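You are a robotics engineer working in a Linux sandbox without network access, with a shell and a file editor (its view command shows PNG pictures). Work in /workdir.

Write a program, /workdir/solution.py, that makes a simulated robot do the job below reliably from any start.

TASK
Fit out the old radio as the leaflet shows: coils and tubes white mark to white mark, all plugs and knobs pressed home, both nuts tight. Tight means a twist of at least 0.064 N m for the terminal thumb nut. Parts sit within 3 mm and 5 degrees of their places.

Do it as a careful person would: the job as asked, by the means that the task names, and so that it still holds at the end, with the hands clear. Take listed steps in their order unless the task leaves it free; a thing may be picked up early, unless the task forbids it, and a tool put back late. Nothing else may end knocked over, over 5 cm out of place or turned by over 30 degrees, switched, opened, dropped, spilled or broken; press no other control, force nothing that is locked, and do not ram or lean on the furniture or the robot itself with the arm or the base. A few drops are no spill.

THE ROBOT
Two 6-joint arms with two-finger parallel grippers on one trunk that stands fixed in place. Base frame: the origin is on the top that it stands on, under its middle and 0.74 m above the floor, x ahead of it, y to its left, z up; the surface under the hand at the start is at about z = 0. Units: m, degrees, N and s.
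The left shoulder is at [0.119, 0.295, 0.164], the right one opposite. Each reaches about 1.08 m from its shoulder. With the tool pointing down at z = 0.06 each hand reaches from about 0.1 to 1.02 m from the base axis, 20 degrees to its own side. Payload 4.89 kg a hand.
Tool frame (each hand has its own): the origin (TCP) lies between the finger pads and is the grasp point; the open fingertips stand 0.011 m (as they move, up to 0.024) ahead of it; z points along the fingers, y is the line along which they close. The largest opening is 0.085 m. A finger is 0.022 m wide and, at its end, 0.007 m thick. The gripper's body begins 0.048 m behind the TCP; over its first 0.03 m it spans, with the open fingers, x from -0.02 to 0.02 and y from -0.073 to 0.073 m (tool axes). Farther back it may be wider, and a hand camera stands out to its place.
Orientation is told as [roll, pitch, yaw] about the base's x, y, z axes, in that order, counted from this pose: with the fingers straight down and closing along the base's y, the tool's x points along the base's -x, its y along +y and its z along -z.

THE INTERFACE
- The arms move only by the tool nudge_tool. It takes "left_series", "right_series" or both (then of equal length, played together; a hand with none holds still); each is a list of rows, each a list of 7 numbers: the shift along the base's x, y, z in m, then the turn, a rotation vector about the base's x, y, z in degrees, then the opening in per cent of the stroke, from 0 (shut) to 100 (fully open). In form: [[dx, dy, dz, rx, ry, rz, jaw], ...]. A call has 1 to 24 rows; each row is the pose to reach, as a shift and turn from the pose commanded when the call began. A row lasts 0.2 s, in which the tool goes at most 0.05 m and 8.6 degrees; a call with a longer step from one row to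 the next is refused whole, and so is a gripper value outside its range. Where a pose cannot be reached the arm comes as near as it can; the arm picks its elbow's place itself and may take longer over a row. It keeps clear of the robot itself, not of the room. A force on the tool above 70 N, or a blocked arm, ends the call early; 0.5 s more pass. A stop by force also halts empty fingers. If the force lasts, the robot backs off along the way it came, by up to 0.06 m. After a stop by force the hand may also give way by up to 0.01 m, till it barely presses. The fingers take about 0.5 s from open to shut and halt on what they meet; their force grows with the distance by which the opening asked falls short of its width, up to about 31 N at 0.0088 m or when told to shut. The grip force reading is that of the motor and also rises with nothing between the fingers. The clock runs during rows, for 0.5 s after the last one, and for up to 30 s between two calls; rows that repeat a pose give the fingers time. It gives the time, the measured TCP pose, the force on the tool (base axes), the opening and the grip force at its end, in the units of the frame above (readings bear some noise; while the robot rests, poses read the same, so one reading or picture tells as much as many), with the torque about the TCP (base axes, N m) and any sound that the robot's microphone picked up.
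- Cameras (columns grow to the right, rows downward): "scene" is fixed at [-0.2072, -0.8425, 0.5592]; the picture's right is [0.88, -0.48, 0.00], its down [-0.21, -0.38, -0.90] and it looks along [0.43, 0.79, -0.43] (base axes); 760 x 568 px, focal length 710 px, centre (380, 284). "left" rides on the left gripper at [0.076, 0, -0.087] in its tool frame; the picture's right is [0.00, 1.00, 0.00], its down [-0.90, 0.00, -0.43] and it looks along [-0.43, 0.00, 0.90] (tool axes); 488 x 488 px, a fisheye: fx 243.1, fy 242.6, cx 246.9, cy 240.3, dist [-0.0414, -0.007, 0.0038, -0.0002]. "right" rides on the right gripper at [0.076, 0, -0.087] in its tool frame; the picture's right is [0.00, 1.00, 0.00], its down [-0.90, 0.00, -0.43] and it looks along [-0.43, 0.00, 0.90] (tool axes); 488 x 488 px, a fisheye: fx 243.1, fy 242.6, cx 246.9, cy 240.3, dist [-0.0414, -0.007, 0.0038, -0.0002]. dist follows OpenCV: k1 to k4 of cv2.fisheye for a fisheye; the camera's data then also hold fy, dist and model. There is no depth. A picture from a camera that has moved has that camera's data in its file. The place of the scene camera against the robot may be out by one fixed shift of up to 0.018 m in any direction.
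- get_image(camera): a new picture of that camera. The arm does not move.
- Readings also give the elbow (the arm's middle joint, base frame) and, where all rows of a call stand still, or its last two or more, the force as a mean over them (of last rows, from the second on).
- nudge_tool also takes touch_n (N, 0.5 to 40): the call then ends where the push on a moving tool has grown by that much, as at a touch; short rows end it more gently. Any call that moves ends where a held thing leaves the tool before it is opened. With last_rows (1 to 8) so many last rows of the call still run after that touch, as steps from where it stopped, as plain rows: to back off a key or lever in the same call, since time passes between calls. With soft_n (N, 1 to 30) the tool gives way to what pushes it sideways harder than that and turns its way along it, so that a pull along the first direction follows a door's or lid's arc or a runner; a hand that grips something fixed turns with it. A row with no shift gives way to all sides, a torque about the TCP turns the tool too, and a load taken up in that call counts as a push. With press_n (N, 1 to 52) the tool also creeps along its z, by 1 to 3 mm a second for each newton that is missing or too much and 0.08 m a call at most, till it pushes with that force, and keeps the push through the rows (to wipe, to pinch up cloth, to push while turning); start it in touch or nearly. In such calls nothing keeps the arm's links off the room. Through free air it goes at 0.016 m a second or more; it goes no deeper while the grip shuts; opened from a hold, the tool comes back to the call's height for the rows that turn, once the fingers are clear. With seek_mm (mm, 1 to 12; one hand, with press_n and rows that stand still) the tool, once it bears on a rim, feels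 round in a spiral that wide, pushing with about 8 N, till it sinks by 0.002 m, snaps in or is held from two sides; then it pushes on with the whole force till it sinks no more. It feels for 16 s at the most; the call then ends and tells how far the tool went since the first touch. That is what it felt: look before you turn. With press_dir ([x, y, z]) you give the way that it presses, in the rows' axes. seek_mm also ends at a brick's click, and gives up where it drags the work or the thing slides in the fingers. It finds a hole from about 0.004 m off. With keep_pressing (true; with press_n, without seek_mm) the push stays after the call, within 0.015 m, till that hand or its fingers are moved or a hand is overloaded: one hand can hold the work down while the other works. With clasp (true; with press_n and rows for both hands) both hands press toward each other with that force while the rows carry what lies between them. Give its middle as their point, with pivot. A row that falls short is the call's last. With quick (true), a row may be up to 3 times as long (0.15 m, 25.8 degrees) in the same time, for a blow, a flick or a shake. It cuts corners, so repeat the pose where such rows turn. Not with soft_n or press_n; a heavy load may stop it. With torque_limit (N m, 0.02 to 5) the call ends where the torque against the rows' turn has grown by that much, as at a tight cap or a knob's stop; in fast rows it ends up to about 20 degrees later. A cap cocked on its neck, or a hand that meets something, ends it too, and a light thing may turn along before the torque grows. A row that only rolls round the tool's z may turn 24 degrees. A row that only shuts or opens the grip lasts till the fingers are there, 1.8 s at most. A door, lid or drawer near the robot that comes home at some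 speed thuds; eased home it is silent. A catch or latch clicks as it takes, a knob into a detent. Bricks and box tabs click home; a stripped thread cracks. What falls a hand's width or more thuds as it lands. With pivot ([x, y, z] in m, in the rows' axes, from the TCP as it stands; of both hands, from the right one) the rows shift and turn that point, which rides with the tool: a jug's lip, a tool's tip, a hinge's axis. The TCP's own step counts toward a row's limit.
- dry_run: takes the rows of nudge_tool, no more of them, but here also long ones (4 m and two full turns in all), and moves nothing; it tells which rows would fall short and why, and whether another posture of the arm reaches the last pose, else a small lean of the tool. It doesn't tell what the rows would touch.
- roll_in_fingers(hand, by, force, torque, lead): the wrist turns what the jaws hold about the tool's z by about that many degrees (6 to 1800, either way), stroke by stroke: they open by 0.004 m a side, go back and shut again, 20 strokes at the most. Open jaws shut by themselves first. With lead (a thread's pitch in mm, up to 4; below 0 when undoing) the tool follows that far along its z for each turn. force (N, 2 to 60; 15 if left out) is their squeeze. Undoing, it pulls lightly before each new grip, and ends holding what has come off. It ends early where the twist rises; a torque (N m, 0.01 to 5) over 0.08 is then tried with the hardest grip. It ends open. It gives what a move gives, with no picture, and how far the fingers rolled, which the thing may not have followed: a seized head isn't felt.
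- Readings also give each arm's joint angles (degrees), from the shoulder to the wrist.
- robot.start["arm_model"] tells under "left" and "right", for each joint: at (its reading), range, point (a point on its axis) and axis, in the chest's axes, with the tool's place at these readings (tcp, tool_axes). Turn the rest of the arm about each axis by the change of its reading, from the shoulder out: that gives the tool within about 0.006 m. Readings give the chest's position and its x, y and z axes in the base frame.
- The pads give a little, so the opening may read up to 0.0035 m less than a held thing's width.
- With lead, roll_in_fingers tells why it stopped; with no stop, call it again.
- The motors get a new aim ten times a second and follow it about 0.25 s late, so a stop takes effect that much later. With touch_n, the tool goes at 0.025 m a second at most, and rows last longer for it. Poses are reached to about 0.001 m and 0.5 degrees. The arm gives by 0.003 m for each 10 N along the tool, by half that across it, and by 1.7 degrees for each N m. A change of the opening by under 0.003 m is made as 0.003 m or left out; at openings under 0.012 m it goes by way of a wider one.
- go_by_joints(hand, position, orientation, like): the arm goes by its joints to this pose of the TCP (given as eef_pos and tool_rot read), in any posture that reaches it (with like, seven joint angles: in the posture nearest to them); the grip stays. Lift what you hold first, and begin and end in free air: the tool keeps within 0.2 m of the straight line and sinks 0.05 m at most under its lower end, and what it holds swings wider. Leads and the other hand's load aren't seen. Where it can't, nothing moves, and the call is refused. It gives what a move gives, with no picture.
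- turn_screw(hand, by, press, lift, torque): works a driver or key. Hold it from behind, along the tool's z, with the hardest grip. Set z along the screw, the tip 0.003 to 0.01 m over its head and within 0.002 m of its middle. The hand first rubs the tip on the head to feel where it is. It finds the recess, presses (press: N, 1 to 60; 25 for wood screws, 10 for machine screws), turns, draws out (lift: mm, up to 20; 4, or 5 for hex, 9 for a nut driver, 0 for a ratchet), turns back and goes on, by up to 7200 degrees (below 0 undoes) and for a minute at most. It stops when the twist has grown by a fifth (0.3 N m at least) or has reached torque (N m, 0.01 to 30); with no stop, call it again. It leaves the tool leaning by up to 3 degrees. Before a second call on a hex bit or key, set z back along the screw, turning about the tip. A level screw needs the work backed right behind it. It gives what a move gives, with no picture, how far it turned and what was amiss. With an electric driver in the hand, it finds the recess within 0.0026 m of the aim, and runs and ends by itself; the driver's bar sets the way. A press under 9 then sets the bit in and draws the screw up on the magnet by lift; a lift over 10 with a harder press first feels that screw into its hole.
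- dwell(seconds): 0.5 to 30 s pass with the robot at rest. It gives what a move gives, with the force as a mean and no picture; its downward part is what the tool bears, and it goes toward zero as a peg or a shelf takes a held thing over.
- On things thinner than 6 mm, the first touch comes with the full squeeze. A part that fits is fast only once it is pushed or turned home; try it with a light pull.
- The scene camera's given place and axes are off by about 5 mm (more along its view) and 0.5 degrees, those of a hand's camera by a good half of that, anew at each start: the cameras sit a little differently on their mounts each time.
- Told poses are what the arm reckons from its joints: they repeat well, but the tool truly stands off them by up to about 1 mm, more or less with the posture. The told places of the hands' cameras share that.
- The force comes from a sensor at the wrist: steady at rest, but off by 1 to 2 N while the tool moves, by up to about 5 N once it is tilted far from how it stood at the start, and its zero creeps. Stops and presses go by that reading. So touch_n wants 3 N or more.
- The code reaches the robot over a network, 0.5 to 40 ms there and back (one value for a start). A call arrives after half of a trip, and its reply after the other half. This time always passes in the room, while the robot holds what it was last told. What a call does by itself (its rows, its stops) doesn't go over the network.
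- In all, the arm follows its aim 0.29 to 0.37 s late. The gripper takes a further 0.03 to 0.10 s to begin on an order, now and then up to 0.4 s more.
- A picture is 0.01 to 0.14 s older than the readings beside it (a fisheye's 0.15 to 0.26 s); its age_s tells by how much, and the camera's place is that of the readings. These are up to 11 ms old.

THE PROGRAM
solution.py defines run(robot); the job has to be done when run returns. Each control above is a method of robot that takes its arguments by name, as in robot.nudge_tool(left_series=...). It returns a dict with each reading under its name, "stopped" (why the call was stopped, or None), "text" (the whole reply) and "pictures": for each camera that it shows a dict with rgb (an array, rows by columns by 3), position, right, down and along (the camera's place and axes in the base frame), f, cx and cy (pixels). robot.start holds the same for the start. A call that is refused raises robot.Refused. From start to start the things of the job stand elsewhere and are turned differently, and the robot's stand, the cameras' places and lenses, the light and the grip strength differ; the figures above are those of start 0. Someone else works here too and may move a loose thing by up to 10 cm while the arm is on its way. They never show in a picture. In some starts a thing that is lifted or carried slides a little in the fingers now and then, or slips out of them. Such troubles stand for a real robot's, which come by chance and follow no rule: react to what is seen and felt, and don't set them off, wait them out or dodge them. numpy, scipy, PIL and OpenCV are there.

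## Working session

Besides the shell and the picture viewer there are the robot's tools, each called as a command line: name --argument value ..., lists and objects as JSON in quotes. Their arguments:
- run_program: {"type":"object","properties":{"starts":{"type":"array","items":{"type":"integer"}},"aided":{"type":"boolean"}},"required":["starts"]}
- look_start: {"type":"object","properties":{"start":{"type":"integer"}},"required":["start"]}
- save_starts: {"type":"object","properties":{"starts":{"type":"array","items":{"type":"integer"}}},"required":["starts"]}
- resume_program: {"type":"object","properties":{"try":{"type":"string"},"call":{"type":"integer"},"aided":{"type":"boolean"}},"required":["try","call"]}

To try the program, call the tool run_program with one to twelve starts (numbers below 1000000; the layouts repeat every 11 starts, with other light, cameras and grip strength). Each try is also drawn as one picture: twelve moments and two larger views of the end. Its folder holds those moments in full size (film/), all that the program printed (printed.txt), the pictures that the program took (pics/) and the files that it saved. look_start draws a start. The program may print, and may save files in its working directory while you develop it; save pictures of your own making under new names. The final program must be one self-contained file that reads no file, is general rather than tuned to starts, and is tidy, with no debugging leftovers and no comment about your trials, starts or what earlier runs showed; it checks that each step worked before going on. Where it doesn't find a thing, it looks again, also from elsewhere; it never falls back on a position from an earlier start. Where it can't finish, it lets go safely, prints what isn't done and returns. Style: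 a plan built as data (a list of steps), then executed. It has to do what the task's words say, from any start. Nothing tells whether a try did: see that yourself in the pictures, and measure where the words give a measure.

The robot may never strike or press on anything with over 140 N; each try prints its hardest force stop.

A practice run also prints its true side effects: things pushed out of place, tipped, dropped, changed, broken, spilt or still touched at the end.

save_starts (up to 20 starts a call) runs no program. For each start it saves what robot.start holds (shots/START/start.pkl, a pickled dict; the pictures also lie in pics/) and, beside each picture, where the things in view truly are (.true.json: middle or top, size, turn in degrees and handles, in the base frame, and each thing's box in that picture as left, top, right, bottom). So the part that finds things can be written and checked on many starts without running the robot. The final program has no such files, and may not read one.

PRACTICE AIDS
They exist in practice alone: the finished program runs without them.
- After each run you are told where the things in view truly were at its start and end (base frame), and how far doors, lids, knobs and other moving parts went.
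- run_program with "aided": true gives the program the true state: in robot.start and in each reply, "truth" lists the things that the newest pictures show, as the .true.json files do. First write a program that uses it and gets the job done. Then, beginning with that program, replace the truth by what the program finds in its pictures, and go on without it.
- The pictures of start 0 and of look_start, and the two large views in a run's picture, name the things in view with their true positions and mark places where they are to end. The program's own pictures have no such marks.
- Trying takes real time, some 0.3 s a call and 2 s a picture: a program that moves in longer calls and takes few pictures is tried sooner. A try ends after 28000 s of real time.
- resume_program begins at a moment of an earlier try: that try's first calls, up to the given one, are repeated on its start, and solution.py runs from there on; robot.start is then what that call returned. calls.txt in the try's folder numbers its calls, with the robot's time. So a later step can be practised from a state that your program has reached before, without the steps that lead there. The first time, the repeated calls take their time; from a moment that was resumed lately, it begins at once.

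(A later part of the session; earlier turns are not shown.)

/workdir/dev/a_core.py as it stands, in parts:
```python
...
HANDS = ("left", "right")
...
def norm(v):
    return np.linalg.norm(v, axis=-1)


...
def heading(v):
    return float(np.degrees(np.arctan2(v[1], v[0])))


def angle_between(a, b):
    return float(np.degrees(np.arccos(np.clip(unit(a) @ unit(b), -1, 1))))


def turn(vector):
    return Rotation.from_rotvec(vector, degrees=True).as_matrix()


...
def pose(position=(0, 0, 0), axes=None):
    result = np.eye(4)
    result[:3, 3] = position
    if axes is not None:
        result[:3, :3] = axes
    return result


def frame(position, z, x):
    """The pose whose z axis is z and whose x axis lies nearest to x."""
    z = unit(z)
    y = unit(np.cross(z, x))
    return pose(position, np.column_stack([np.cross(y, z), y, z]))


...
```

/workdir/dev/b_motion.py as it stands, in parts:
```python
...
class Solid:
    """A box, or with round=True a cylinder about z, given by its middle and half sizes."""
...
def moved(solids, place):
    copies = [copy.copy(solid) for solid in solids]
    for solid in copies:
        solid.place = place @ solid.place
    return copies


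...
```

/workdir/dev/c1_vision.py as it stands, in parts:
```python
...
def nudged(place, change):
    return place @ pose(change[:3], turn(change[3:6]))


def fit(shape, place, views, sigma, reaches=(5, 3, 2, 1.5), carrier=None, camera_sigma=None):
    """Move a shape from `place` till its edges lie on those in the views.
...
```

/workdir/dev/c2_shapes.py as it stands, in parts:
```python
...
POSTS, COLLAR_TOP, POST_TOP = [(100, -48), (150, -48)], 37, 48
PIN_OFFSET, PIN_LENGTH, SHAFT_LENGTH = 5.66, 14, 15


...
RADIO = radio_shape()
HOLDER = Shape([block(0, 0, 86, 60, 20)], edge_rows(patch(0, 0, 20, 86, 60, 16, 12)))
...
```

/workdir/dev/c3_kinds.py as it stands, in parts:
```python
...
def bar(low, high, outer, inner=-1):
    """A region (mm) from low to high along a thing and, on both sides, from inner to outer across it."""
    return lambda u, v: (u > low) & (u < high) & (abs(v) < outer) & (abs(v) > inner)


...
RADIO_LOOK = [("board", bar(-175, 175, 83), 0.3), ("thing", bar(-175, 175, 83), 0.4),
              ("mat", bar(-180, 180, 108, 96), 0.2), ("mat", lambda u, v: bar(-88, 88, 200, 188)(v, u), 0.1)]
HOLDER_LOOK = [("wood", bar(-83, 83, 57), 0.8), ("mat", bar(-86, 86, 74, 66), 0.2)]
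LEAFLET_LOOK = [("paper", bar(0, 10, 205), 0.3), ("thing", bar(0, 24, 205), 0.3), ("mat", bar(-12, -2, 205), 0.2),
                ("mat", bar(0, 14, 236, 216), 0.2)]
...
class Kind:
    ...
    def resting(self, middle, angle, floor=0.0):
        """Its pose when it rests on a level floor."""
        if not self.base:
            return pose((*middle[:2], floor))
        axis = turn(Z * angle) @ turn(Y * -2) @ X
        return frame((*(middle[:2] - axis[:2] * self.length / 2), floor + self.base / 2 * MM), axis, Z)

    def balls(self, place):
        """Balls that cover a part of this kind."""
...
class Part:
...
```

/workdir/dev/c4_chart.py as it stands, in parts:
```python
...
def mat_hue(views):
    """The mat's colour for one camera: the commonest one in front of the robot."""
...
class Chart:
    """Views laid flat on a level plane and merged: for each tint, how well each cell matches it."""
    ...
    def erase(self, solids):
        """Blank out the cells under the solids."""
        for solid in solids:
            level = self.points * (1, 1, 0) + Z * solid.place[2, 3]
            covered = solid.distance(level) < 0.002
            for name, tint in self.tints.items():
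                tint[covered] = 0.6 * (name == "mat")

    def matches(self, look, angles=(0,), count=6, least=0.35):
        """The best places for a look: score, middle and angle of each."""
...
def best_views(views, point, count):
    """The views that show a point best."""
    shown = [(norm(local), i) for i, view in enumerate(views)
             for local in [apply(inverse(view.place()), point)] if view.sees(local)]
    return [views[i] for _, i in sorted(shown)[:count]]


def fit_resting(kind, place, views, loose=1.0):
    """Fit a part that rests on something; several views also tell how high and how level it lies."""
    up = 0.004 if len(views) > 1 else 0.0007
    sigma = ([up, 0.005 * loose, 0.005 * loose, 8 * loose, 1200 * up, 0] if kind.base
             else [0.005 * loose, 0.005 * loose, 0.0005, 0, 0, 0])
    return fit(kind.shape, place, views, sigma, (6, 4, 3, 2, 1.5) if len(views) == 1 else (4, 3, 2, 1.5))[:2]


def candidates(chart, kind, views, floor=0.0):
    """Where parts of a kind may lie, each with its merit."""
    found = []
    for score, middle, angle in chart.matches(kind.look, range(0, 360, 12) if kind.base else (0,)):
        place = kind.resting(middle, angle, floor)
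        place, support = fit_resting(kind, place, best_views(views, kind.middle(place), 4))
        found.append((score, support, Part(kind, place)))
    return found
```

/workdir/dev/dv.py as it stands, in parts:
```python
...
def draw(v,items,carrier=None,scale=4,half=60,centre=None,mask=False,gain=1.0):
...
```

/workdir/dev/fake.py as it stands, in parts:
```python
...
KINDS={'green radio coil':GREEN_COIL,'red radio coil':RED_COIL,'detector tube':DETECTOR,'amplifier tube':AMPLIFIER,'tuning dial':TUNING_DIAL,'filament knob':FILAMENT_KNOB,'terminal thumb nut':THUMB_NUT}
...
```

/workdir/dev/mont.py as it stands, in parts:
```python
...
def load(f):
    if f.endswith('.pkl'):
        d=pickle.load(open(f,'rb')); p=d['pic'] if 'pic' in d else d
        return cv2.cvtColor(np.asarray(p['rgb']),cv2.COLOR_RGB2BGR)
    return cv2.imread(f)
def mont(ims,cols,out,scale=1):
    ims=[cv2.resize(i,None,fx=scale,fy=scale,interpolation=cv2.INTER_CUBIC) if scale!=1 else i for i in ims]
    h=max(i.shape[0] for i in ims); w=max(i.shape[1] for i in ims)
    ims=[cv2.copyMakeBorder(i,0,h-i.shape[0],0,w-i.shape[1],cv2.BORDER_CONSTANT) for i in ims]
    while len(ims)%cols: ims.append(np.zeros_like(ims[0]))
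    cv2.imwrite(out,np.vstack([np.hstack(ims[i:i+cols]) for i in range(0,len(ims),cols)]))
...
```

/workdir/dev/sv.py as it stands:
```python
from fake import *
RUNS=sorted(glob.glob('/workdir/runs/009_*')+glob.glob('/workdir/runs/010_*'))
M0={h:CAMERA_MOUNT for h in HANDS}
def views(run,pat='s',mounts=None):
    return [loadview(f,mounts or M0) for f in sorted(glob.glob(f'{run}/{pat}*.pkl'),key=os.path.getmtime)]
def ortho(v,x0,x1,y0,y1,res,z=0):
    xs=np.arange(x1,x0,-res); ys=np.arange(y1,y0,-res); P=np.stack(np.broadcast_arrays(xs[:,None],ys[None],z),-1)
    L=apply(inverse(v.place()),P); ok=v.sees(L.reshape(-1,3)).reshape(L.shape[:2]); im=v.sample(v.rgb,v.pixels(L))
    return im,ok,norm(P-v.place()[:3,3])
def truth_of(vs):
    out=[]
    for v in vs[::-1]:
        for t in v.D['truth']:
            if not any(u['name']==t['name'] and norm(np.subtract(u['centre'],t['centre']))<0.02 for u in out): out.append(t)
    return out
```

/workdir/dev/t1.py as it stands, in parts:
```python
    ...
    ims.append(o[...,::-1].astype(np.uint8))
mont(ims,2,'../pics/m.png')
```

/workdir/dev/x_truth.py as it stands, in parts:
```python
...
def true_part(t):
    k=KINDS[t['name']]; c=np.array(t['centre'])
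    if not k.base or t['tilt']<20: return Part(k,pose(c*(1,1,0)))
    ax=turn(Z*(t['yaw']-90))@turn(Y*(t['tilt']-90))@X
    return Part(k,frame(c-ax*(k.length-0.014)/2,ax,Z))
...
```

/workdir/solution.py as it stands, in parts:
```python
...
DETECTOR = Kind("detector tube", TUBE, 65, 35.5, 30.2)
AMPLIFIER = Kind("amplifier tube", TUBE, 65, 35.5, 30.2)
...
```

```bash
cd /workdir/dev; python3 - <<'E'
s=open('c3_kinds.py').read()
s=s.replace('''HOLDER_LOOK = [("wood", bar(-83, 83, 57), 0.8), ("mat", bar(-86, 86, 74, 66), 0.2)]''','''HOLDER_LOOK = [("wood", bar(-83, 83, 57), 0.3), ("thing", bar(-83, 83, 57), 0.4),
               ("mat", bar(-86, 86, 74, 66), 0.15), ("mat", lambda u, v: bar(-60, 60, 100, 92)(v, u), 0.15)]''')
open('c3_kinds.py','w').write(s)
s=open('c4_chart.py').read()
s=s[:s.index('def candidates')]+'''def find_board(chart, views, shape, look):
    """The pose of a flat thing that stands on the bench, or None."""
    fits = []
    for score, middle, angle in chart.matches(look, range(0, 180, 3), 2, 0.5):
        near = best_views(views, (*middle, 0.02), 4)
        for half_turn in (0, 180):
            place = pose((*middle, 0), turn(Z * (angle + half_turn)))
            place, support, _ = fit(shape, place, near, [0.006, 0.006, 0.0003, 0, 0, 3], (5, 4, 3, 2, 1.5))
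            fits.append((score + support, support, place))
    _, support, place = max(fits, key=lambda entry: entry[0], default=(0, 0, None))
    return place if support > 0.28 else None


def find_parts(chart, views, kind, floor=0.0):
    """The parts of a kind that the chart shows, the surest first."""
    found = []
    for score, middle, angle in chart.matches(kind.look, range(0, 360, 12) if kind.base else (0,), 6, 0.45):
        place = kind.resting(middle, angle, floor)
        place, support = fit_resting(kind, place, best_views(views, kind.middle(place), 4))
        found.append((score, support, Part(kind, place)))
    return sorted(found, key=lambda entry: -entry[0] - entry[1])
'''
open('c4_chart.py','w').write(s)
E
cat > t3.py <<'E'
from sv import *
import resource
CAL={}
for run in RUNS:
    t0=time.time(); m=dict(M0); vs=views(run,'s',m); ts=truth_of(vs); cal=views(run,'cal',m)
    if not cal: continue
    mats={h:mat_hue([v for v in vs if v.hand==h]) for h in HANDS}
    lo,hi=(-0.04,-0.66),(0.72,0.72)
    low=Chart(vs,mats,0.005,lo,hi); mid=Chart(vs,mats,0.018,lo,hi); t1=time.time()
    T={t['name']:t for t in ts}
    edge=low.points[0,:,1][np.flatnonzero(low.tints['mat'][100:320].mean(0)>0.45)[-1]]
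    lf=low.matches(LEAFLET_LOOK,range(-6,7),2); print('==',run[-8:],' edge',round(edge,3),'leaflet',[round(s,2) for s,m,a in lf],((lf[0][1]-(T['leaflet']['centre'][0]-0.0965,T['leaflet']['centre'][1]))*1000).round(),lf[0][2]-T['leaflet']['yaw']-90)
    paper=[Solid(pose((*lf[0][1],0),turn(Z*lf[0][2]))@pose((0.15,0,0)),np.array((0.15,0.23,0.01)))]
    for c in (low,mid): c.erase(paper)
    R=find_board(mid,vs,RADIO,RADIO_LOOK)
    for c in (low,mid): c.erase(moved(RADIO.bodies[:1],R))
    tr=T['breadboard radio']
    for h in HANDS:
        own=[v for v in cal if v.hand==h]+best_views([v for v in vs if v.hand==h],R[:3,3],3); Rh=R
        Rh,su,ch=fit(RADIO,R,own,[0.004,0.004,0.0003,0.1,0.1,1],(7,5,4,3,2,1.5,1.5),camera_sigma=[0.004]*3+[0.6]*3); m[h]=nudged(m[h],ch)
        print('   ',h,round(su,2),((Rh[:3,3]-np.array(tr['centre'])*(1,1,0))*1000).round(1),round(heading(Rh[:3,0]),2),(ch[:3]*1000).round(1),ch[3:].round(2))
    CAL[run]=(m,Rh,mats)
    low=Chart(vs,mats,0.005,lo,hi); mid=Chart(vs,mats,0.018,lo,hi)
    for c in (low,mid): c.erase(paper+moved(RADIO.bodies[:1],R))
    H=find_board(mid,vs,HOLDER,HOLDER_LOOK); print('    holder',((H[:3,3]-T['tube holder']['centre'])*1000).round(1))
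    for c in (low,mid): c.erase(moved(HOLDER.bodies,H))
    line=''
    for name,kind in KINDS.items():
        out=[]; tl=[true_part(t) for t in ts if t['name']==name]
        for i,(sc,su,p) in enumerate(find_parts(mid if kind.base else low,vs,kind)[:len(tl)+1]):
            tp=min(tl,key=lambda q:norm(q.middle-p.middle)); d=norm(tp.middle-p.middle)
            out.append(f"{sc:.2f}/{su:.2f}"+(f"[{d*1000:.0f}]" if d<0.015 and angle_between(tp.place[:3,2],p.place[:3,2])<20 else '!'))
            if i<len(tl):
                for c in (low,mid): c.erase([Solid(pose(b[:3]),np.full(3,b[3]+0.004),True) for b in kind.balls(p.place)])
        line+=' |'+kind.name[:3]+' '+' '.join(out)
    print('   ',line)
pickle.dump(CAL,open('CAL.pkl','wb'))
E
python3 t3.py
```

```text
== _start11  edge 0.584 leaflet [0.88, 0.6] [-1.  2.] 0.0
    left 0.65 [ 0.6 -0.3 -0.6] 78.94 [-0.8 -1.6 -3.8] [-0.06 -0.05  0.02]
    right 0.77 [ 0.1 -0.  -0.6] 78.91 [-0.9  2.4 -3.8] [ 0.02 -0.29 -0.12]
    holder [  0.4  -0.5 -10.1]
     |gre 0.79/0.58[2] |red 0.87/0.77[2] |det 0.71/0.70[3] 0.52/0.23! |amp 0.79/0.66[2] 0.82/0.60[1] 0.80/0.53[3] 0.58/0.31! |tun 0.80/0.56[1] 0.76/0.56[2] |fil 0.76/0.76[1] 0.49/0.06! |thu 0.89/0.86[0] 0.87/0.84[0] 0.65/0.12!
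== _start12  edge 0.582 leaflet [0.91, 0.66] [-1.  3.] 0.0
    left 0.73 [ 0.4  0.2 -0.1] -12.12 [-2.4  1.6  4.4] [-0.02  0.38  0.27]
    right 0.65 [ 0.6  0.2 -0.2] -12.21 [-4.5  1.  -1.4] [ 0.05  0.51 -0.02]
    holder [-0.4 -0.1 -9.8]
     |gre 0.82/0.63[0] |red 0.85/0.67[2] |det 0.70/0.73[1] |amp 0.81/0.73[1] 0.80/0.67[1] 0.78/0.66[1] 0.62/0.25! |tun 0.83/0.41[1] 0.81/0.39[1] |fil 0.75/0.72[1] 0.46/0.04! |thu 0.90/0.85[1] 0.92/0.78[1] 0.60/0.14!
== _start13  edge 0.626 leaflet [0.86, 0.67] [-2. -2.] -1.0
    left 0.71 [0.4 0.4 0.1] 88.99 [ 1.8 -0.6 -6.8] [-0.4   0.23 -0.23]
    right 0.79 [0.3 0.2 0.2] 89.02 [ 1.2 -1.   0.7] [-0.47  0.21 -0.23]
    holder [-0.2 -0.3 -9.8]
     |gre 0.89/0.65[1] |red 0.74/0.78[2] |det 0.74/0.76[1] 0.53/0.27! |amp 0.84/0.70[10] 0.81/0.65[1] 0.78/0.55[3] 0.51/0.30! |tun 0.83/0.58[1] 0.77/0.57[1] |fil 0.70/0.76[1] |thu 0.87/0.81[1] 0.79/0.76[1] 0.61/0.16!
== _start14  edge 0.586 leaflet [0.93, 0.6] [-0. -1.] 0.0
    left 0.78 [-0.  -0.3  0.7] 84.2 [-0.7 -1.3  1.2] [-0.31 -0.16  0.15]
    right 0.72 [ 0.2 -0.1  0.7] 84.27 [-1.8 -0.6  2.7] [-0.1   0.32 -0.01]
    holder [ 0.  -0.3 -9.9]
     |gre 0.79/0.67[0] |red 0.84/0.80[1] |det 0.76/0.74[2] 0.51/0.23! |amp 0.81/0.77[1] 0.79/0.71[2] 0.74/0.65[1] 0.59/0.28! |tun 0.81/0.63[0] 0.85/0.56[1] |fil 0.81/0.69[1] |thu 0.95/0.85[1] 0.90/0.85[1] 0.60/0.22!
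== _start15  edge 0.684 leaflet [0.85, 0.62] [-6.  2.] 0.0
    left 0.7 [-0.2 -0.1 -0.1] 92.21 [-2.2  3.  -8. ] [-0.36  0.1  -0.37]
    right 0.73 [-0.2 -0.2 -0.1] 92.29 [1.  2.9 0.8] [-0.38 -0.3  -0.12]
    holder [  0.3  -0.  -10. ]
     |gre 0.91/0.58[2] |red 0.85/0.75[2] |det 0.75/0.64[1] 0.48/0.26! |amp 0.71/0.69[1] 0.72/0.66[2] 0.67/0.66! 0.66/0.42! |tun 0.79/0.58[0] 0.80/0.48[0] |fil 0.76/0.71[0] 0.46/0.31! |thu 0.88/0.82[1] 0.90/0.80[0] 0.67/0.35!
== _start17  edge 0.68 leaflet [0.92, 0.6] [-3. -2.] -1.0
    left 0.8 [0.3 0.6 0.1] -87.77 [-4.4  1.3 -1.7] [-0.39  0.29  0.21]
    right 0.81 [0.1 0.5 0.1] -87.84 [0.4 2.1 1.4] [-0.13  0.5  -0.02]
    holder [-0.   0.1 -9.9]
     |gre 0.79/0.70[2] |red 0.85/0.82[1] |det 0.76/0.82[1] 0.49/0.31! |amp 0.86/0.77[1] 0.82/0.78[1] 0.83/0.67[2] 0.59/0.31! |tun 0.83/0.64[1] 0.79/0.63[1] |fil 0.76/0.77[1] 0.47/0.34! |thu 0.94/0.83[0] 0.86/0.85[0] 0.68/0.42!
== _start18  edge 0.586 leaflet [0.87, 0.63] [1. 2.] 0.0
    left 0.78 [-0.4  0.1 -0.2] -99.83 [-2.1 -0.1  0.7] [ 0.1  -0.17 -0.11]
    right 0.68 [-0.4 -0.2 -0.2] -99.82 [ 0.9 -2.8  1.9] [-0.13 -0.02  0.01]
    holder [ -0.2  -0.5 -10. ]
     |gre 0.84/0.71[2] |red 0.88/0.82[3] |det 0.74/0.73[2] 0.51/0.22! |amp 0.76/0.76[0] 0.76/0.69! 0.71/0.58[2] 0.56/0.27! |tun 0.77/0.48[0] 0.76/0.45[1] |fil 0.70/0.69[0] |thu 0.86/0.85[1] 0.86/0.76[0] 0.59/0.09!
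== _start19  edge 0.586 leaflet [0.8, 0.54] [-5.  3.] 0.0
    left 0.83 [-0.1 -0.2  0.2] -29.2 [0.2 2.3 6.1] [-0.2   0.   -0.07]
    right 0.71 [-1.  -0.8  0.2] -29.22 [ 0.2 -2.2 -0.3] [-0.1   0.03  0.12]
    holder [ -0.2   0.1 -10. ]
     |gre 0.82/0.76[2] |red 0.82/0.79[1] |det 0.71/0.80! 0.53/0.20! |amp 0.80/0.70[2] 0.77/0.70[2] 0.76/0.69[2] 0.49/0.29! |tun 0.82/0.54[1] 0.73/0.54[1] |fil 0.79/0.73[1] |thu 0.91/0.80[1] 0.83/0.85[1] 0.62/0.17!
== _start20  edge 0.582 leaflet [0.84, 0.69] [-1.  2.] -1.0
    left 0.69 [ 0.2  0.6 -0.5] -92.18 [ 0.4  0.3 -5. ] [-0.08 -0.24  0.05]
    right 0.69 [-0.4  0.  -0.5] -92.23 [-0.1  2.8 -7.5] [-0.15  0.3  -0.16]
    holder [  0.1   0.4 -10.1]
     |gre 0.86/0.54[2] |red 0.87/0.76[2] |det 0.75/0.63[1] 0.52/0.19! |amp 0.74/0.76[1] 0.86/0.58[2] 0.76/0.56[1] 0.67/0.28! |tun 0.81/0.46[1] 0.77/0.47[1] |fil 0.73/0.71[1] 0.45/0.03! |thu 0.94/0.80[0] 0.84/0.87[1] 0.59/0.06!
== _start21  edge 0.582 leaflet [0.77, 0.7] [  1. -10.] 0.0
    left 0.71 [0.2 0.3 0.1] -90.53 [ 2.4 -1.2  1.1] [-0.54 -0.11  0.  ]
    right 0.76 [ 0.7 -0.5  0.1] -90.51 [-0.8 -1.6  5. ] [-0.08  0.15 -0.34]
    holder [-0.2  0.1 -9.8]
     |gre 0.83/0.62[1] |red 0.80/0.73[1] |det 0.69/0.61[1] 0.49/0.21! |amp 0.82/0.60[6] 0.77/0.58[2] 0.79/0.52[1] 0.59/0.25! |tun 0.84/0.52[0] 0.83/0.50[1] |fil 0.75/0.70[1] |thu 0.88/0.81[1] 0.86/0.81[1] 0.60/0.19!
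```

```bash
cd /workdir/dev; cat > t4.py <<'E'
from sv import *
CAL=pickle.load(open('CAL.pkl','rb')); ims=[]
for n,kind,xy in ((15,AMPLIFIER,(0.332,0.267)),(18,AMPLIFIER,(0.294,0.366)),(19,DETECTOR,(0.318,0.153)),(13,AMPLIFIER,(0.079,0.272))):
    run=[r for r in RUNS if r.endswith(str(n))][0]; m,R,mats=CAL[run]; vs=views(run,'s',m)
    c=Chart(vs,mats,0.018,np.subtract(xy,0.09),np.add(xy,0.09)); fs=find_parts(c,vs,kind); p=min((f[2] for f in fs if f[0]+f[1]>1.15),key=lambda p:norm(p.middle[:2]-xy))
    print(n,p.middle,p.place[:3,2],[ (t['centre'],t['yaw'],t['tilt']) for t in truth_of(vs) if norm(np.subtract(t['centre'][:2],xy))<0.02])
    for v in best_views(vs,p.middle,3): ims.append(draw(v,[(kind.shape,p.place)],scale=4,half=45))
mont(ims,6,'../pics/m.png')
E
python3 t4.py
```

```text
15 [0.3261 0.2695 0.0166] [-0.9374  0.34    0.0756] [([0.332, 0.267, 0.017], 62.0, 88)]
18 [0.2928 0.372  0.0183] [-0.2455  0.9651 -0.0913] [([0.294, 0.366, 0.02], 37.0, 96)]
19 [0.3204 0.1466 0.0209] [ 0.3112 -0.9426 -0.1214] [([0.318, 0.153, 0.021], -131.0, 99)]
13 [0.0832 0.2744 0.0098] [0.9978 0.0568 0.0337] [([0.079, 0.272, 0.017], 101.0, 88)]
```

View /workdir/pics/m.png

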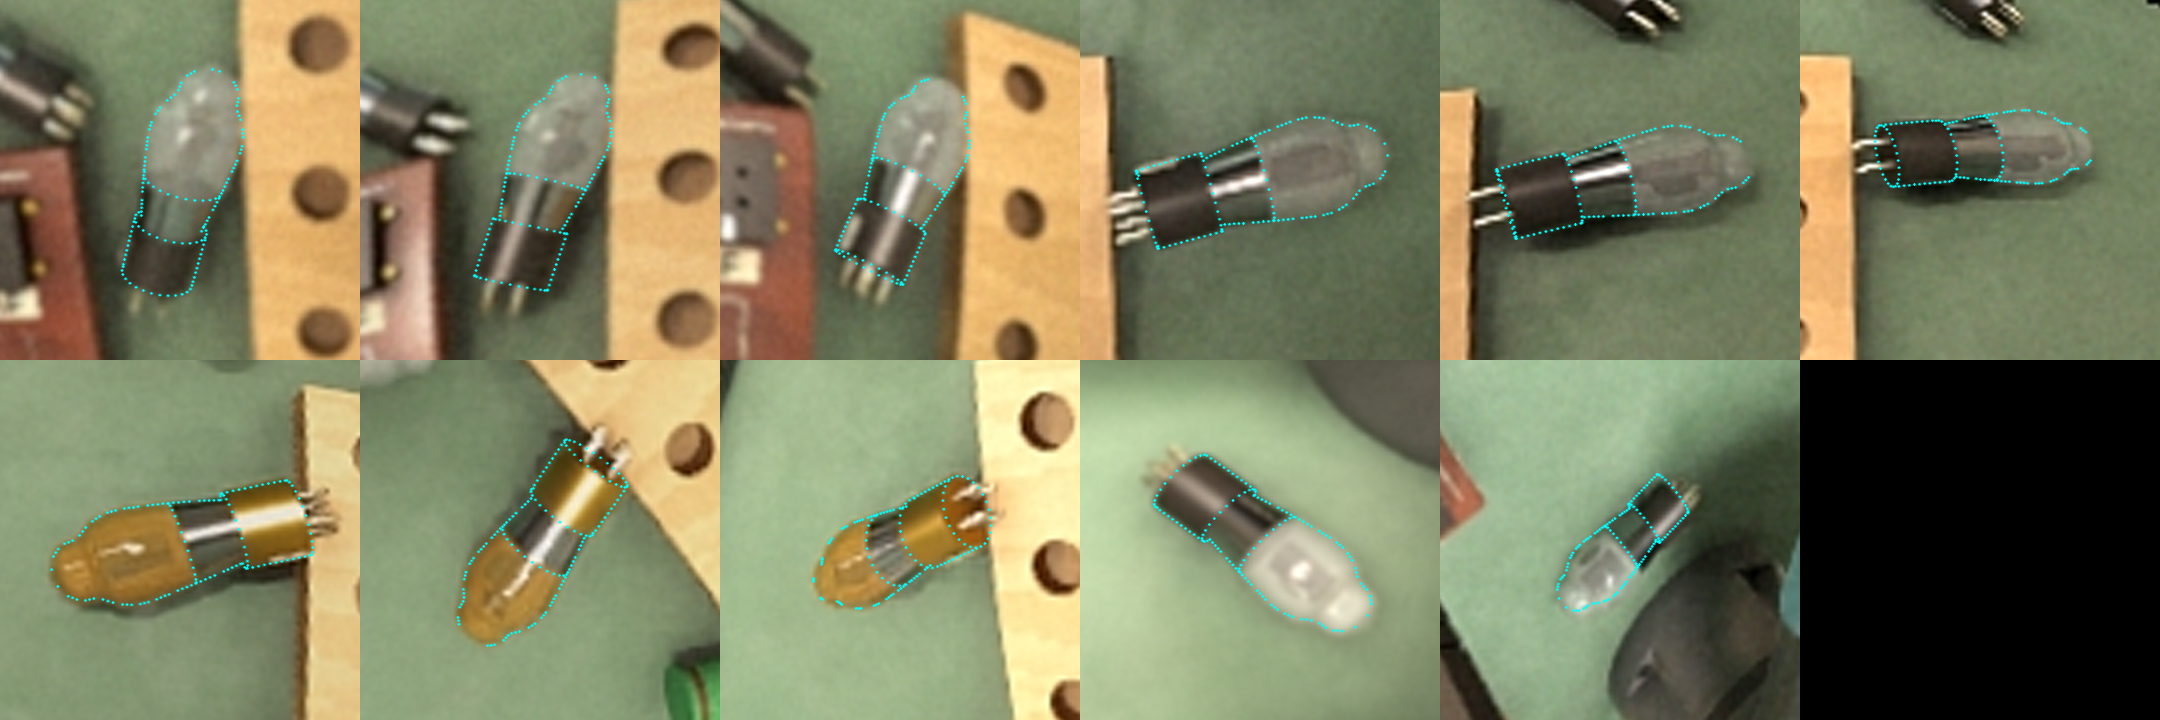

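```bash
cd /workdir; sed -n 18,55p dev/e2.py | cut -c1-260; tail -22 dev/e4.py | cut -c1-260; tail -14 runs/008_start6/printed.txt | cut -c1-420
```

```text
        HA=frame((0.33,0,0.2),(0,s,-1),(0,-s,-1)); PH=HA@inA
        HB=frame(apply(PH,(0,0,topgrip)),-PH[:3,2],HA[:3,2])
        b.travel(A,HA); show(b,A,'at handover')
        b.travel(B,shifted(HB,-0.09*HB[:3,2])); b.grip(B,0.056)
        snap(b,B,tag+'_preB'); snap(b,A,tag+'_preA')
        print('spacing',b.spacing(B,b.arms[B].solve(HB)))
        print(b.slide(B,HB,0.06)); show(b,B,'B in'); show(b,A)
        b.grip(B,0); show(b,B,'B grip'); show(b,A)
        snap(b,A,tag+'_bothA')
        b.grip(A,0.06); show(b,B,'A open')
        inB=inverse(HB)@PH; b.load[A]=None
        b.load[B]=np.array([[*apply(inB,(0,0,s)),0.019] for s in np.linspace(0,mid*2,5)])
        b.glide(A,shifted(HA,-0.04*HA[:3,2])); b.grip(A,0.085)
        snap(b,B,tag+'_heldB',part=inB)
        for k,a in enumerate((0,60,120,180)):
            b.glide(A,shifted(HA,-0.04*HA[:3,2]))
            T=spun(HB,(a-90)*1.0); q=b.arms[B].solve(T); print('spin',a,q,b.spacing(B,q))
            b.glide(B,T); snap(b,A,tag+f'_spin{k}',part=b.tool(B)@inB)
        b.glide(B,HB); b.glide(A,shifted(HA,-0.1*HA[:3,2]))
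        S=RT@pose(((sock-2.5)*0.056+err[0],0.05454+err[1],0.0411),turn(Z*(-90+err[2])))
        TB=S@inverse(inB)
        b.travel(B,shifted(TB,0.07*Z)); snap(b,B,tag+'_above',part=inB); show(b,B,'above')
        b.glide(B,shifted(TB,0.018*Z)); snap(b,B,tag+'_near',part=inB); show(b,B,'near')
        for mm in np.arange(16,-12,-1.5):
            st=b.slide(B,shifted(TB,mm/1000*Z)); b.rest(B,1); show(b,B,f'{mm} {1000*(b.tool(B)[2,3]-TB[2,3]):.1f}')
            for k in b.state:
                if 'sound' in k or 'hear' in k: print(k,b.state[k])
            if st or b.force(B)[2]>36: break
        print(b.state['text'])
        snap(b,B,tag+'_in',part=inB)
        b.glide(B,b.tool(B)); b.grip(B,0.05); b.load[B]=None
        b.glide(B,shifted(TB,0.07*Z)); r=snap(b,B,tag+'_after'); print([u for u in r['truth'] if u['name']==name], S[:3,3])
        room.solids[tag]=[Solid(S@pose((0,0,mid+0.007)),(0.019,0.019,mid+0.007),True)]
        b.grip(B,0.085)
    do('red radio coil',0,2,'left',0.0255,0.052,'red')
    print('wall',time.time()-t0,'sim',b.state['time_s'])
    do('detector tube',0,3,'right',0.0385,0.065,'det')
    print('wall',time.time()-t0,'sim',b.state['time_s'])
        b.travel(B,shifted(seat((0,0)),0.06*Z))
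        RT=refit(tag+'_above',[Solid(b.tool(B)@inH@pose((0,0,0.012)),shape.bodies[0].half,True)]+room.solids['red'])
        for e in ((3,0),(0,2),(-1.2,0),(0,0)) if k==1 else ((0,0),):
            TB=seat(e); b.glide(B,shifted(TB,0.017*Z))
            b.slide(B,shifted(TB,0.002*Z),0.005,touch_n=6); rep(f'touch {e}',seat((0,0)))
            if e!=(0,0): b.slide(B,shifted(TB,0.018*Z),0.02); rep('out',seat((0,0)))
        h0=(b.tool(B)[2,3]-TB[2,3])*1000
        for mm in np.arange(h0-2,-16,-2):
            st=b.slide(B,shifted(TB,mm/1000*Z)); rep(f'{mm:.1f}',TB)
            if st or b.force(B)[2]>29 or b.state.get('heard'): break
        look(b,B,MOUNTS,tag+'_in'); b.glide(B,b.tool(B)); b.grip(B,gap); b.load[B]=None
        b.glide(B,shifted(TB,0.06*Z)); v=look(b,B,MOUNTS,tag+'_after'); print([u for u in v.truth if name==u['name'] or 'bread' in u['name']])
        print('wall',time.time()-t0,'sim',b.state['time_s'])
    z=0.0255; inH,G=pick('terminal thumb nut',1,NUT,z,0.035,'nut',0)
    TB=pointing_down(apply(RT,np.array((*POSTS[0],COLLAR_TOP))*MM)+Z*z,0)
    b.travel(B,shifted(TB,0.06*Z)); RT=refit('nut_above',room.solids['red'])
    TB=pointing_down(apply(RT,np.array((*POSTS[0],COLLAR_TOP))*MM)+Z*z,0)
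    b.glide(B,shifted(TB,0.016*Z)); b.slide(B,TB,0.005,touch_n=4); rep('nut touch',TB); look(b,B,MOUNTS,'nut_on')
    for by,lead in ((360,1.0),(720,1.0),(721,1.0)):
        b.call('roll_in_fingers',hand=B,by=by,lead=lead,torque=0.08); rep('rolled',TB); extra(b); b.aim[B]=b.tool(B)
        v=look(b,B,MOUNTS,f'nut_{by}'); print([u for u in v.truth if 'nut' in u['name'] or 'bread' in u['name']])
        print('wall',time.time()-t0,'sim',b.state['time_s'])
radio [ 0.04 -0.15  0.26] 0.010547155664724934 0.568148478820507
nut touch d=[-0.2  0.5  7.5] None right t 83.4 pos [0.2433, -0.0748, 0.0702] rot [-0.2, -0.1, 0.3] F [1.1, -0.1, -0.4] T [-0.08, 0.07, 0.01] gap 0.018 30.8 err [0. 0. 0.] 0.0 stopped in row 12 (right hand): the force on the t
rolled d=[ 1.  -0.1  7.1] None right t 110.5 pos [0.2445, -0.0754, 0.0698] rot [-0.1, 0.1, -0.1] F [-0.2, 0.0, 0.0] T [-0.02, -0.02, -0.02] gap 0.0279 0.2 err [ 1.2 -0.6 -0.4] 0.46 
    {'fingers rolled': 360.0, 'strokes': 4}
[{'name': 'breadboard radio', 'centre': [0.288, 0.026, 0.033], 'size': [0.36, 0.176, 0.066], 'yaw': -88.0, 'tilt': 0, 'foot_top_z': [0.0, 0.066]}, {'name': 'terminal thumb nut', 'centre': [0.486, -0.06, 0.006], 'size': [0.018, 0.018, 0.011], 'yaw': 106.0, 'tilt': 0, 'foot_top_z': [0.0, 0.011]}, {'name': 'terminal thumb nut', 'centre': [0.244, -0.075, 0.047], 'size': [0.018, 0.018, 0.011], 'yaw': 68.0, 'tilt': 0, 'foo
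wall 238.88180994987488 sim 110.5
rolled d=[0.7 0.1 5.3] None right t 159.7 pos [0.2442, -0.0752, 0.068] rot [-0.6, 0.6, -0.1] F [-0.1, -0.7, -0.3] T [0.08, 0.0, -0.03] gap 0.0258 0.2 err [-0.3  0.2 -1.8] 0.71 
    {'fingers rolled': 720.0, 'strokes': 6}
[{'name': 'breadboard radio', 'centre': [0.288, 0.026, 0.033], 'size': [0.36, 0.176, 0.066], 'yaw': -88.0, 'tilt': 0, 'foot_top_z': [0.0, 0.066]}, {'name': 'terminal thumb nut', 'centre': [0.486, -0.06, 0.006], 'size': [0.018, 0.018, 0.011], 'yaw': 106.0, 'tilt': 0, 'foot_top_z': [0.0, 0.011]}, {'name': 'terminal thumb nut', 'centre': [0.244, -0.075, 0.045], 'size': [0.018, 0.018, 0.011], 'yaw': 68.0, 'tilt': 0, 'foo
wall 333.967919588089 sim 159.7
rolled d=[0.9 0.2 2.5] None right t 208.5 pos [0.2444, -0.0751, 0.0652] rot [-0.8, 0.7, -0.9] F [-0.4, 0.1, -0.1] T [-0.02, -0.06, -0.01] gap 0.0258 0.1 err [ 0.2  0.1 -2.8] 0.83 
    {'fingers rolled': 721.0, 'strokes': 6}
[{'name': 'breadboard radio', 'centre': [0.288, 0.026, 0.033], 'size': [0.36, 0.176, 0.066], 'yaw': -88.0, 'tilt': 0, 'foot_top_z': [0.0, 0.066]}, {'name': 'terminal thumb nut', 'centre': [0.486, -0.06, 0.006], 'size': [0.018, 0.018, 0.011], 'yaw': 106.0, 'tilt': 0, 'foot_top_z': [0.0, 0.011]}, {'name': 'terminal thumb nut', 'centre': [0.244, -0.075, 0.044], 'size': [0.018, 0.018, 0.011], 'yaw': 67.0, 'tilt': 0, 'foo
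wall 437.32581663131714 sim 208.5
```

```bash
cd /workdir/dev; python3 - <<'E'
s=open('c4_chart.py').read()
old=s[s.index('def fit_resting'):s.index('def find_board')]
new='''def fit_resting(kind, place, views, floor=0.0):
    """Fit a part that rests on a floor. One end of a plug may lie on something; only several views tell."""
    if not kind.base:
        return fit(kind.shape, place, views, [0.005, 0.005, 0.0005, 0, 0, 0], (5, 4, 3, 2, 1.5))[:2]
    if len(views) > 1:
        place = fit(kind.shape, place, views, [0.004, 0.005, 0.005, 8, 5, 0], (4, 3, 2, 1.5))[0]
        level = kind.resting(kind.middle(place), heading(place[:3, 2]), floor)
        rise = BELLY * (place[2, 2] - level[2, 2])
        rise *= abs(rise) > 0.0035
        place = frame(level[:3, 3] + Z * max(-rise, 0), level[:3, 2] + Z * rise / BELLY, Z)
    return fit(kind.shape, place, views, [0.0005, 0.005, 0.005, 8, 0.7, 0], (5, 4, 3, 2, 1.5))[:2]


'''
s=s.replace(old,new).replace("best_views(views, kind.middle(place), 4))","best_views(views, kind.middle(place), 4), floor)")
open('c4_chart.py','w').write(s)
s=open('c2_shapes.py').read()
s=s.replace("PIN_OFFSET, PIN_LENGTH, SHAFT_LENGTH = 5.66, 14, 15","PIN_OFFSET, PIN_LENGTH, SHAFT_LENGTH = 5.66, 14, 15\nBELLY = 0.063  # where along a plug it is widest")
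open('c2_shapes.py','w').write(s)
E
cat > t5.py <<'E'
from sv import *
CAL=pickle.load(open('CAL.pkl','rb')); KN={k.name:k for k in KINDS.values()}
for run,(m,R,mats) in CAL.items():
    line=run[-2:]
    for v in views(run,'hov',m):
        kind=KN[v.D['kind']]; exp=kind.middle(v.D['part'])
        c=Chart([v],mats,0.018 if kind.base else 0.005,exp[:2]-0.08,exp[:2]+0.08); fs=find_parts(c,[v],kind)
        line+=' |'+kind.name[:3]+' '+' '.join(f'{a:.2f}/{b:.2f}[{norm((p.middle-exp)[:2])*1000:.0f}]' for a,b,p in fs[:2] if a+b>0.95 or p is fs[0][2])
    print(line)
E
python3 t5.py
```

```text
11 |gre 0.89/0.37[5] |red 0.88/0.47[4] |amp 0.78/0.63[1] |det 0.74/0.28[8] 0.74/0.25[15] |amp 0.74/0.50[1] |amp 0.83/0.22[9] |fil 0.79/0.60[1] |thu 0.91/0.83[1] 0.89/0.70[69] |tun 0.76/0.53[1]
12 |gre 0.92/0.25[7] |red 0.88/0.42[7] |amp 0.84/0.34[22] |amp 0.77/0.59[1] |amp 0.85/0.41[2] |det 0.78/0.21[12] |thu 0.93/0.89[69] |thu 0.91/0.80[0] 0.80/0.85[93] |tun 0.76/0.43[1]
13 |gre 0.86/0.42[7] |red 0.86/0.49[3] |amp 0.88/0.59[1] |det 0.76/0.63[1] |amp 0.74/0.59[1] |fil 0.71/0.62[0] |tun 0.69/0.40[1] |tun 0.77/0.53[0]
14 |red 0.84/0.75[1] |gre 0.85/0.35[7] |amp 0.85/0.53[1] |amp 0.87/0.56[2] |amp 0.77/0.59[1] |det 0.78/0.47[3] 0.79/0.26[14] |tun 0.85/0.39[1] |fil 0.75/0.69[0]
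15 |gre 0.86/0.38[7] |det 0.79/0.25[21] 0.78/0.26[6] |amp 0.72/0.34[2] |amp 0.74/0.37[31] 0.72/0.33[1] |amp 0.72/0.45[2] 0.67/0.30[53] |fil 0.71/0.64[0] |tun 0.74/0.36[1] |thu 0.93/0.81[0] 0.72/0.40[74]
17 |gre 0.68/0.30[38] |red 0.93/0.71[1] |amp 0.83/0.55[1] |amp 0.82/0.64[1] |amp 0.76/0.64[1] |det 0.84/0.38[7] 0.82/0.27[13] |thu 0.95/0.71[1] |fil 0.80/0.73[0] |tun 0.82/0.65[1]
18 |gre 0.75/0.41[7] |red 0.86/0.77[2] |amp 0.74/0.46[7] |amp 0.79/0.38[21] |amp 0.83/0.57[1] |det 0.78/0.26[9] 0.76/0.21[13] |fil 0.72/0.53[0] |tun 0.74/0.58[1] |thu 0.95/0.65[0]
19 |red 0.81/0.66[0] |gre 0.86/0.43[6] |amp 0.83/0.56[1] |amp 0.78/0.60[1] |det 0.79/0.49[10] 0.76/0.32[13] |amp 0.84/0.33[9] |tun 0.67/0.59[1] |thu 0.88/0.76[0] |fil 0.70/0.68[1]
20 |red 0.89/0.71[2] |gre 0.80/0.62[1] |det 0.84/0.63[1] |amp 0.76/0.29[13] |amp 0.85/0.52[1] |amp 0.73/0.67[1] |thu 0.90/0.80[1] |fil  |thu 0.92/0.78[1]
21 |red 0.82/0.42[6] |gre 0.95/0.33[8] |amp 0.80/0.43[2] 0.74/0.32[55] |amp 0.84/0.28[15] |amp 0.72/0.55[2] |det 0.81/0.33[7] 0.79/0.26[13] |fil 0.75/0.68[0] |thu 0.86/0.81[72] 0.94/0.72[1] |tun 0.80/0.60[1]
```

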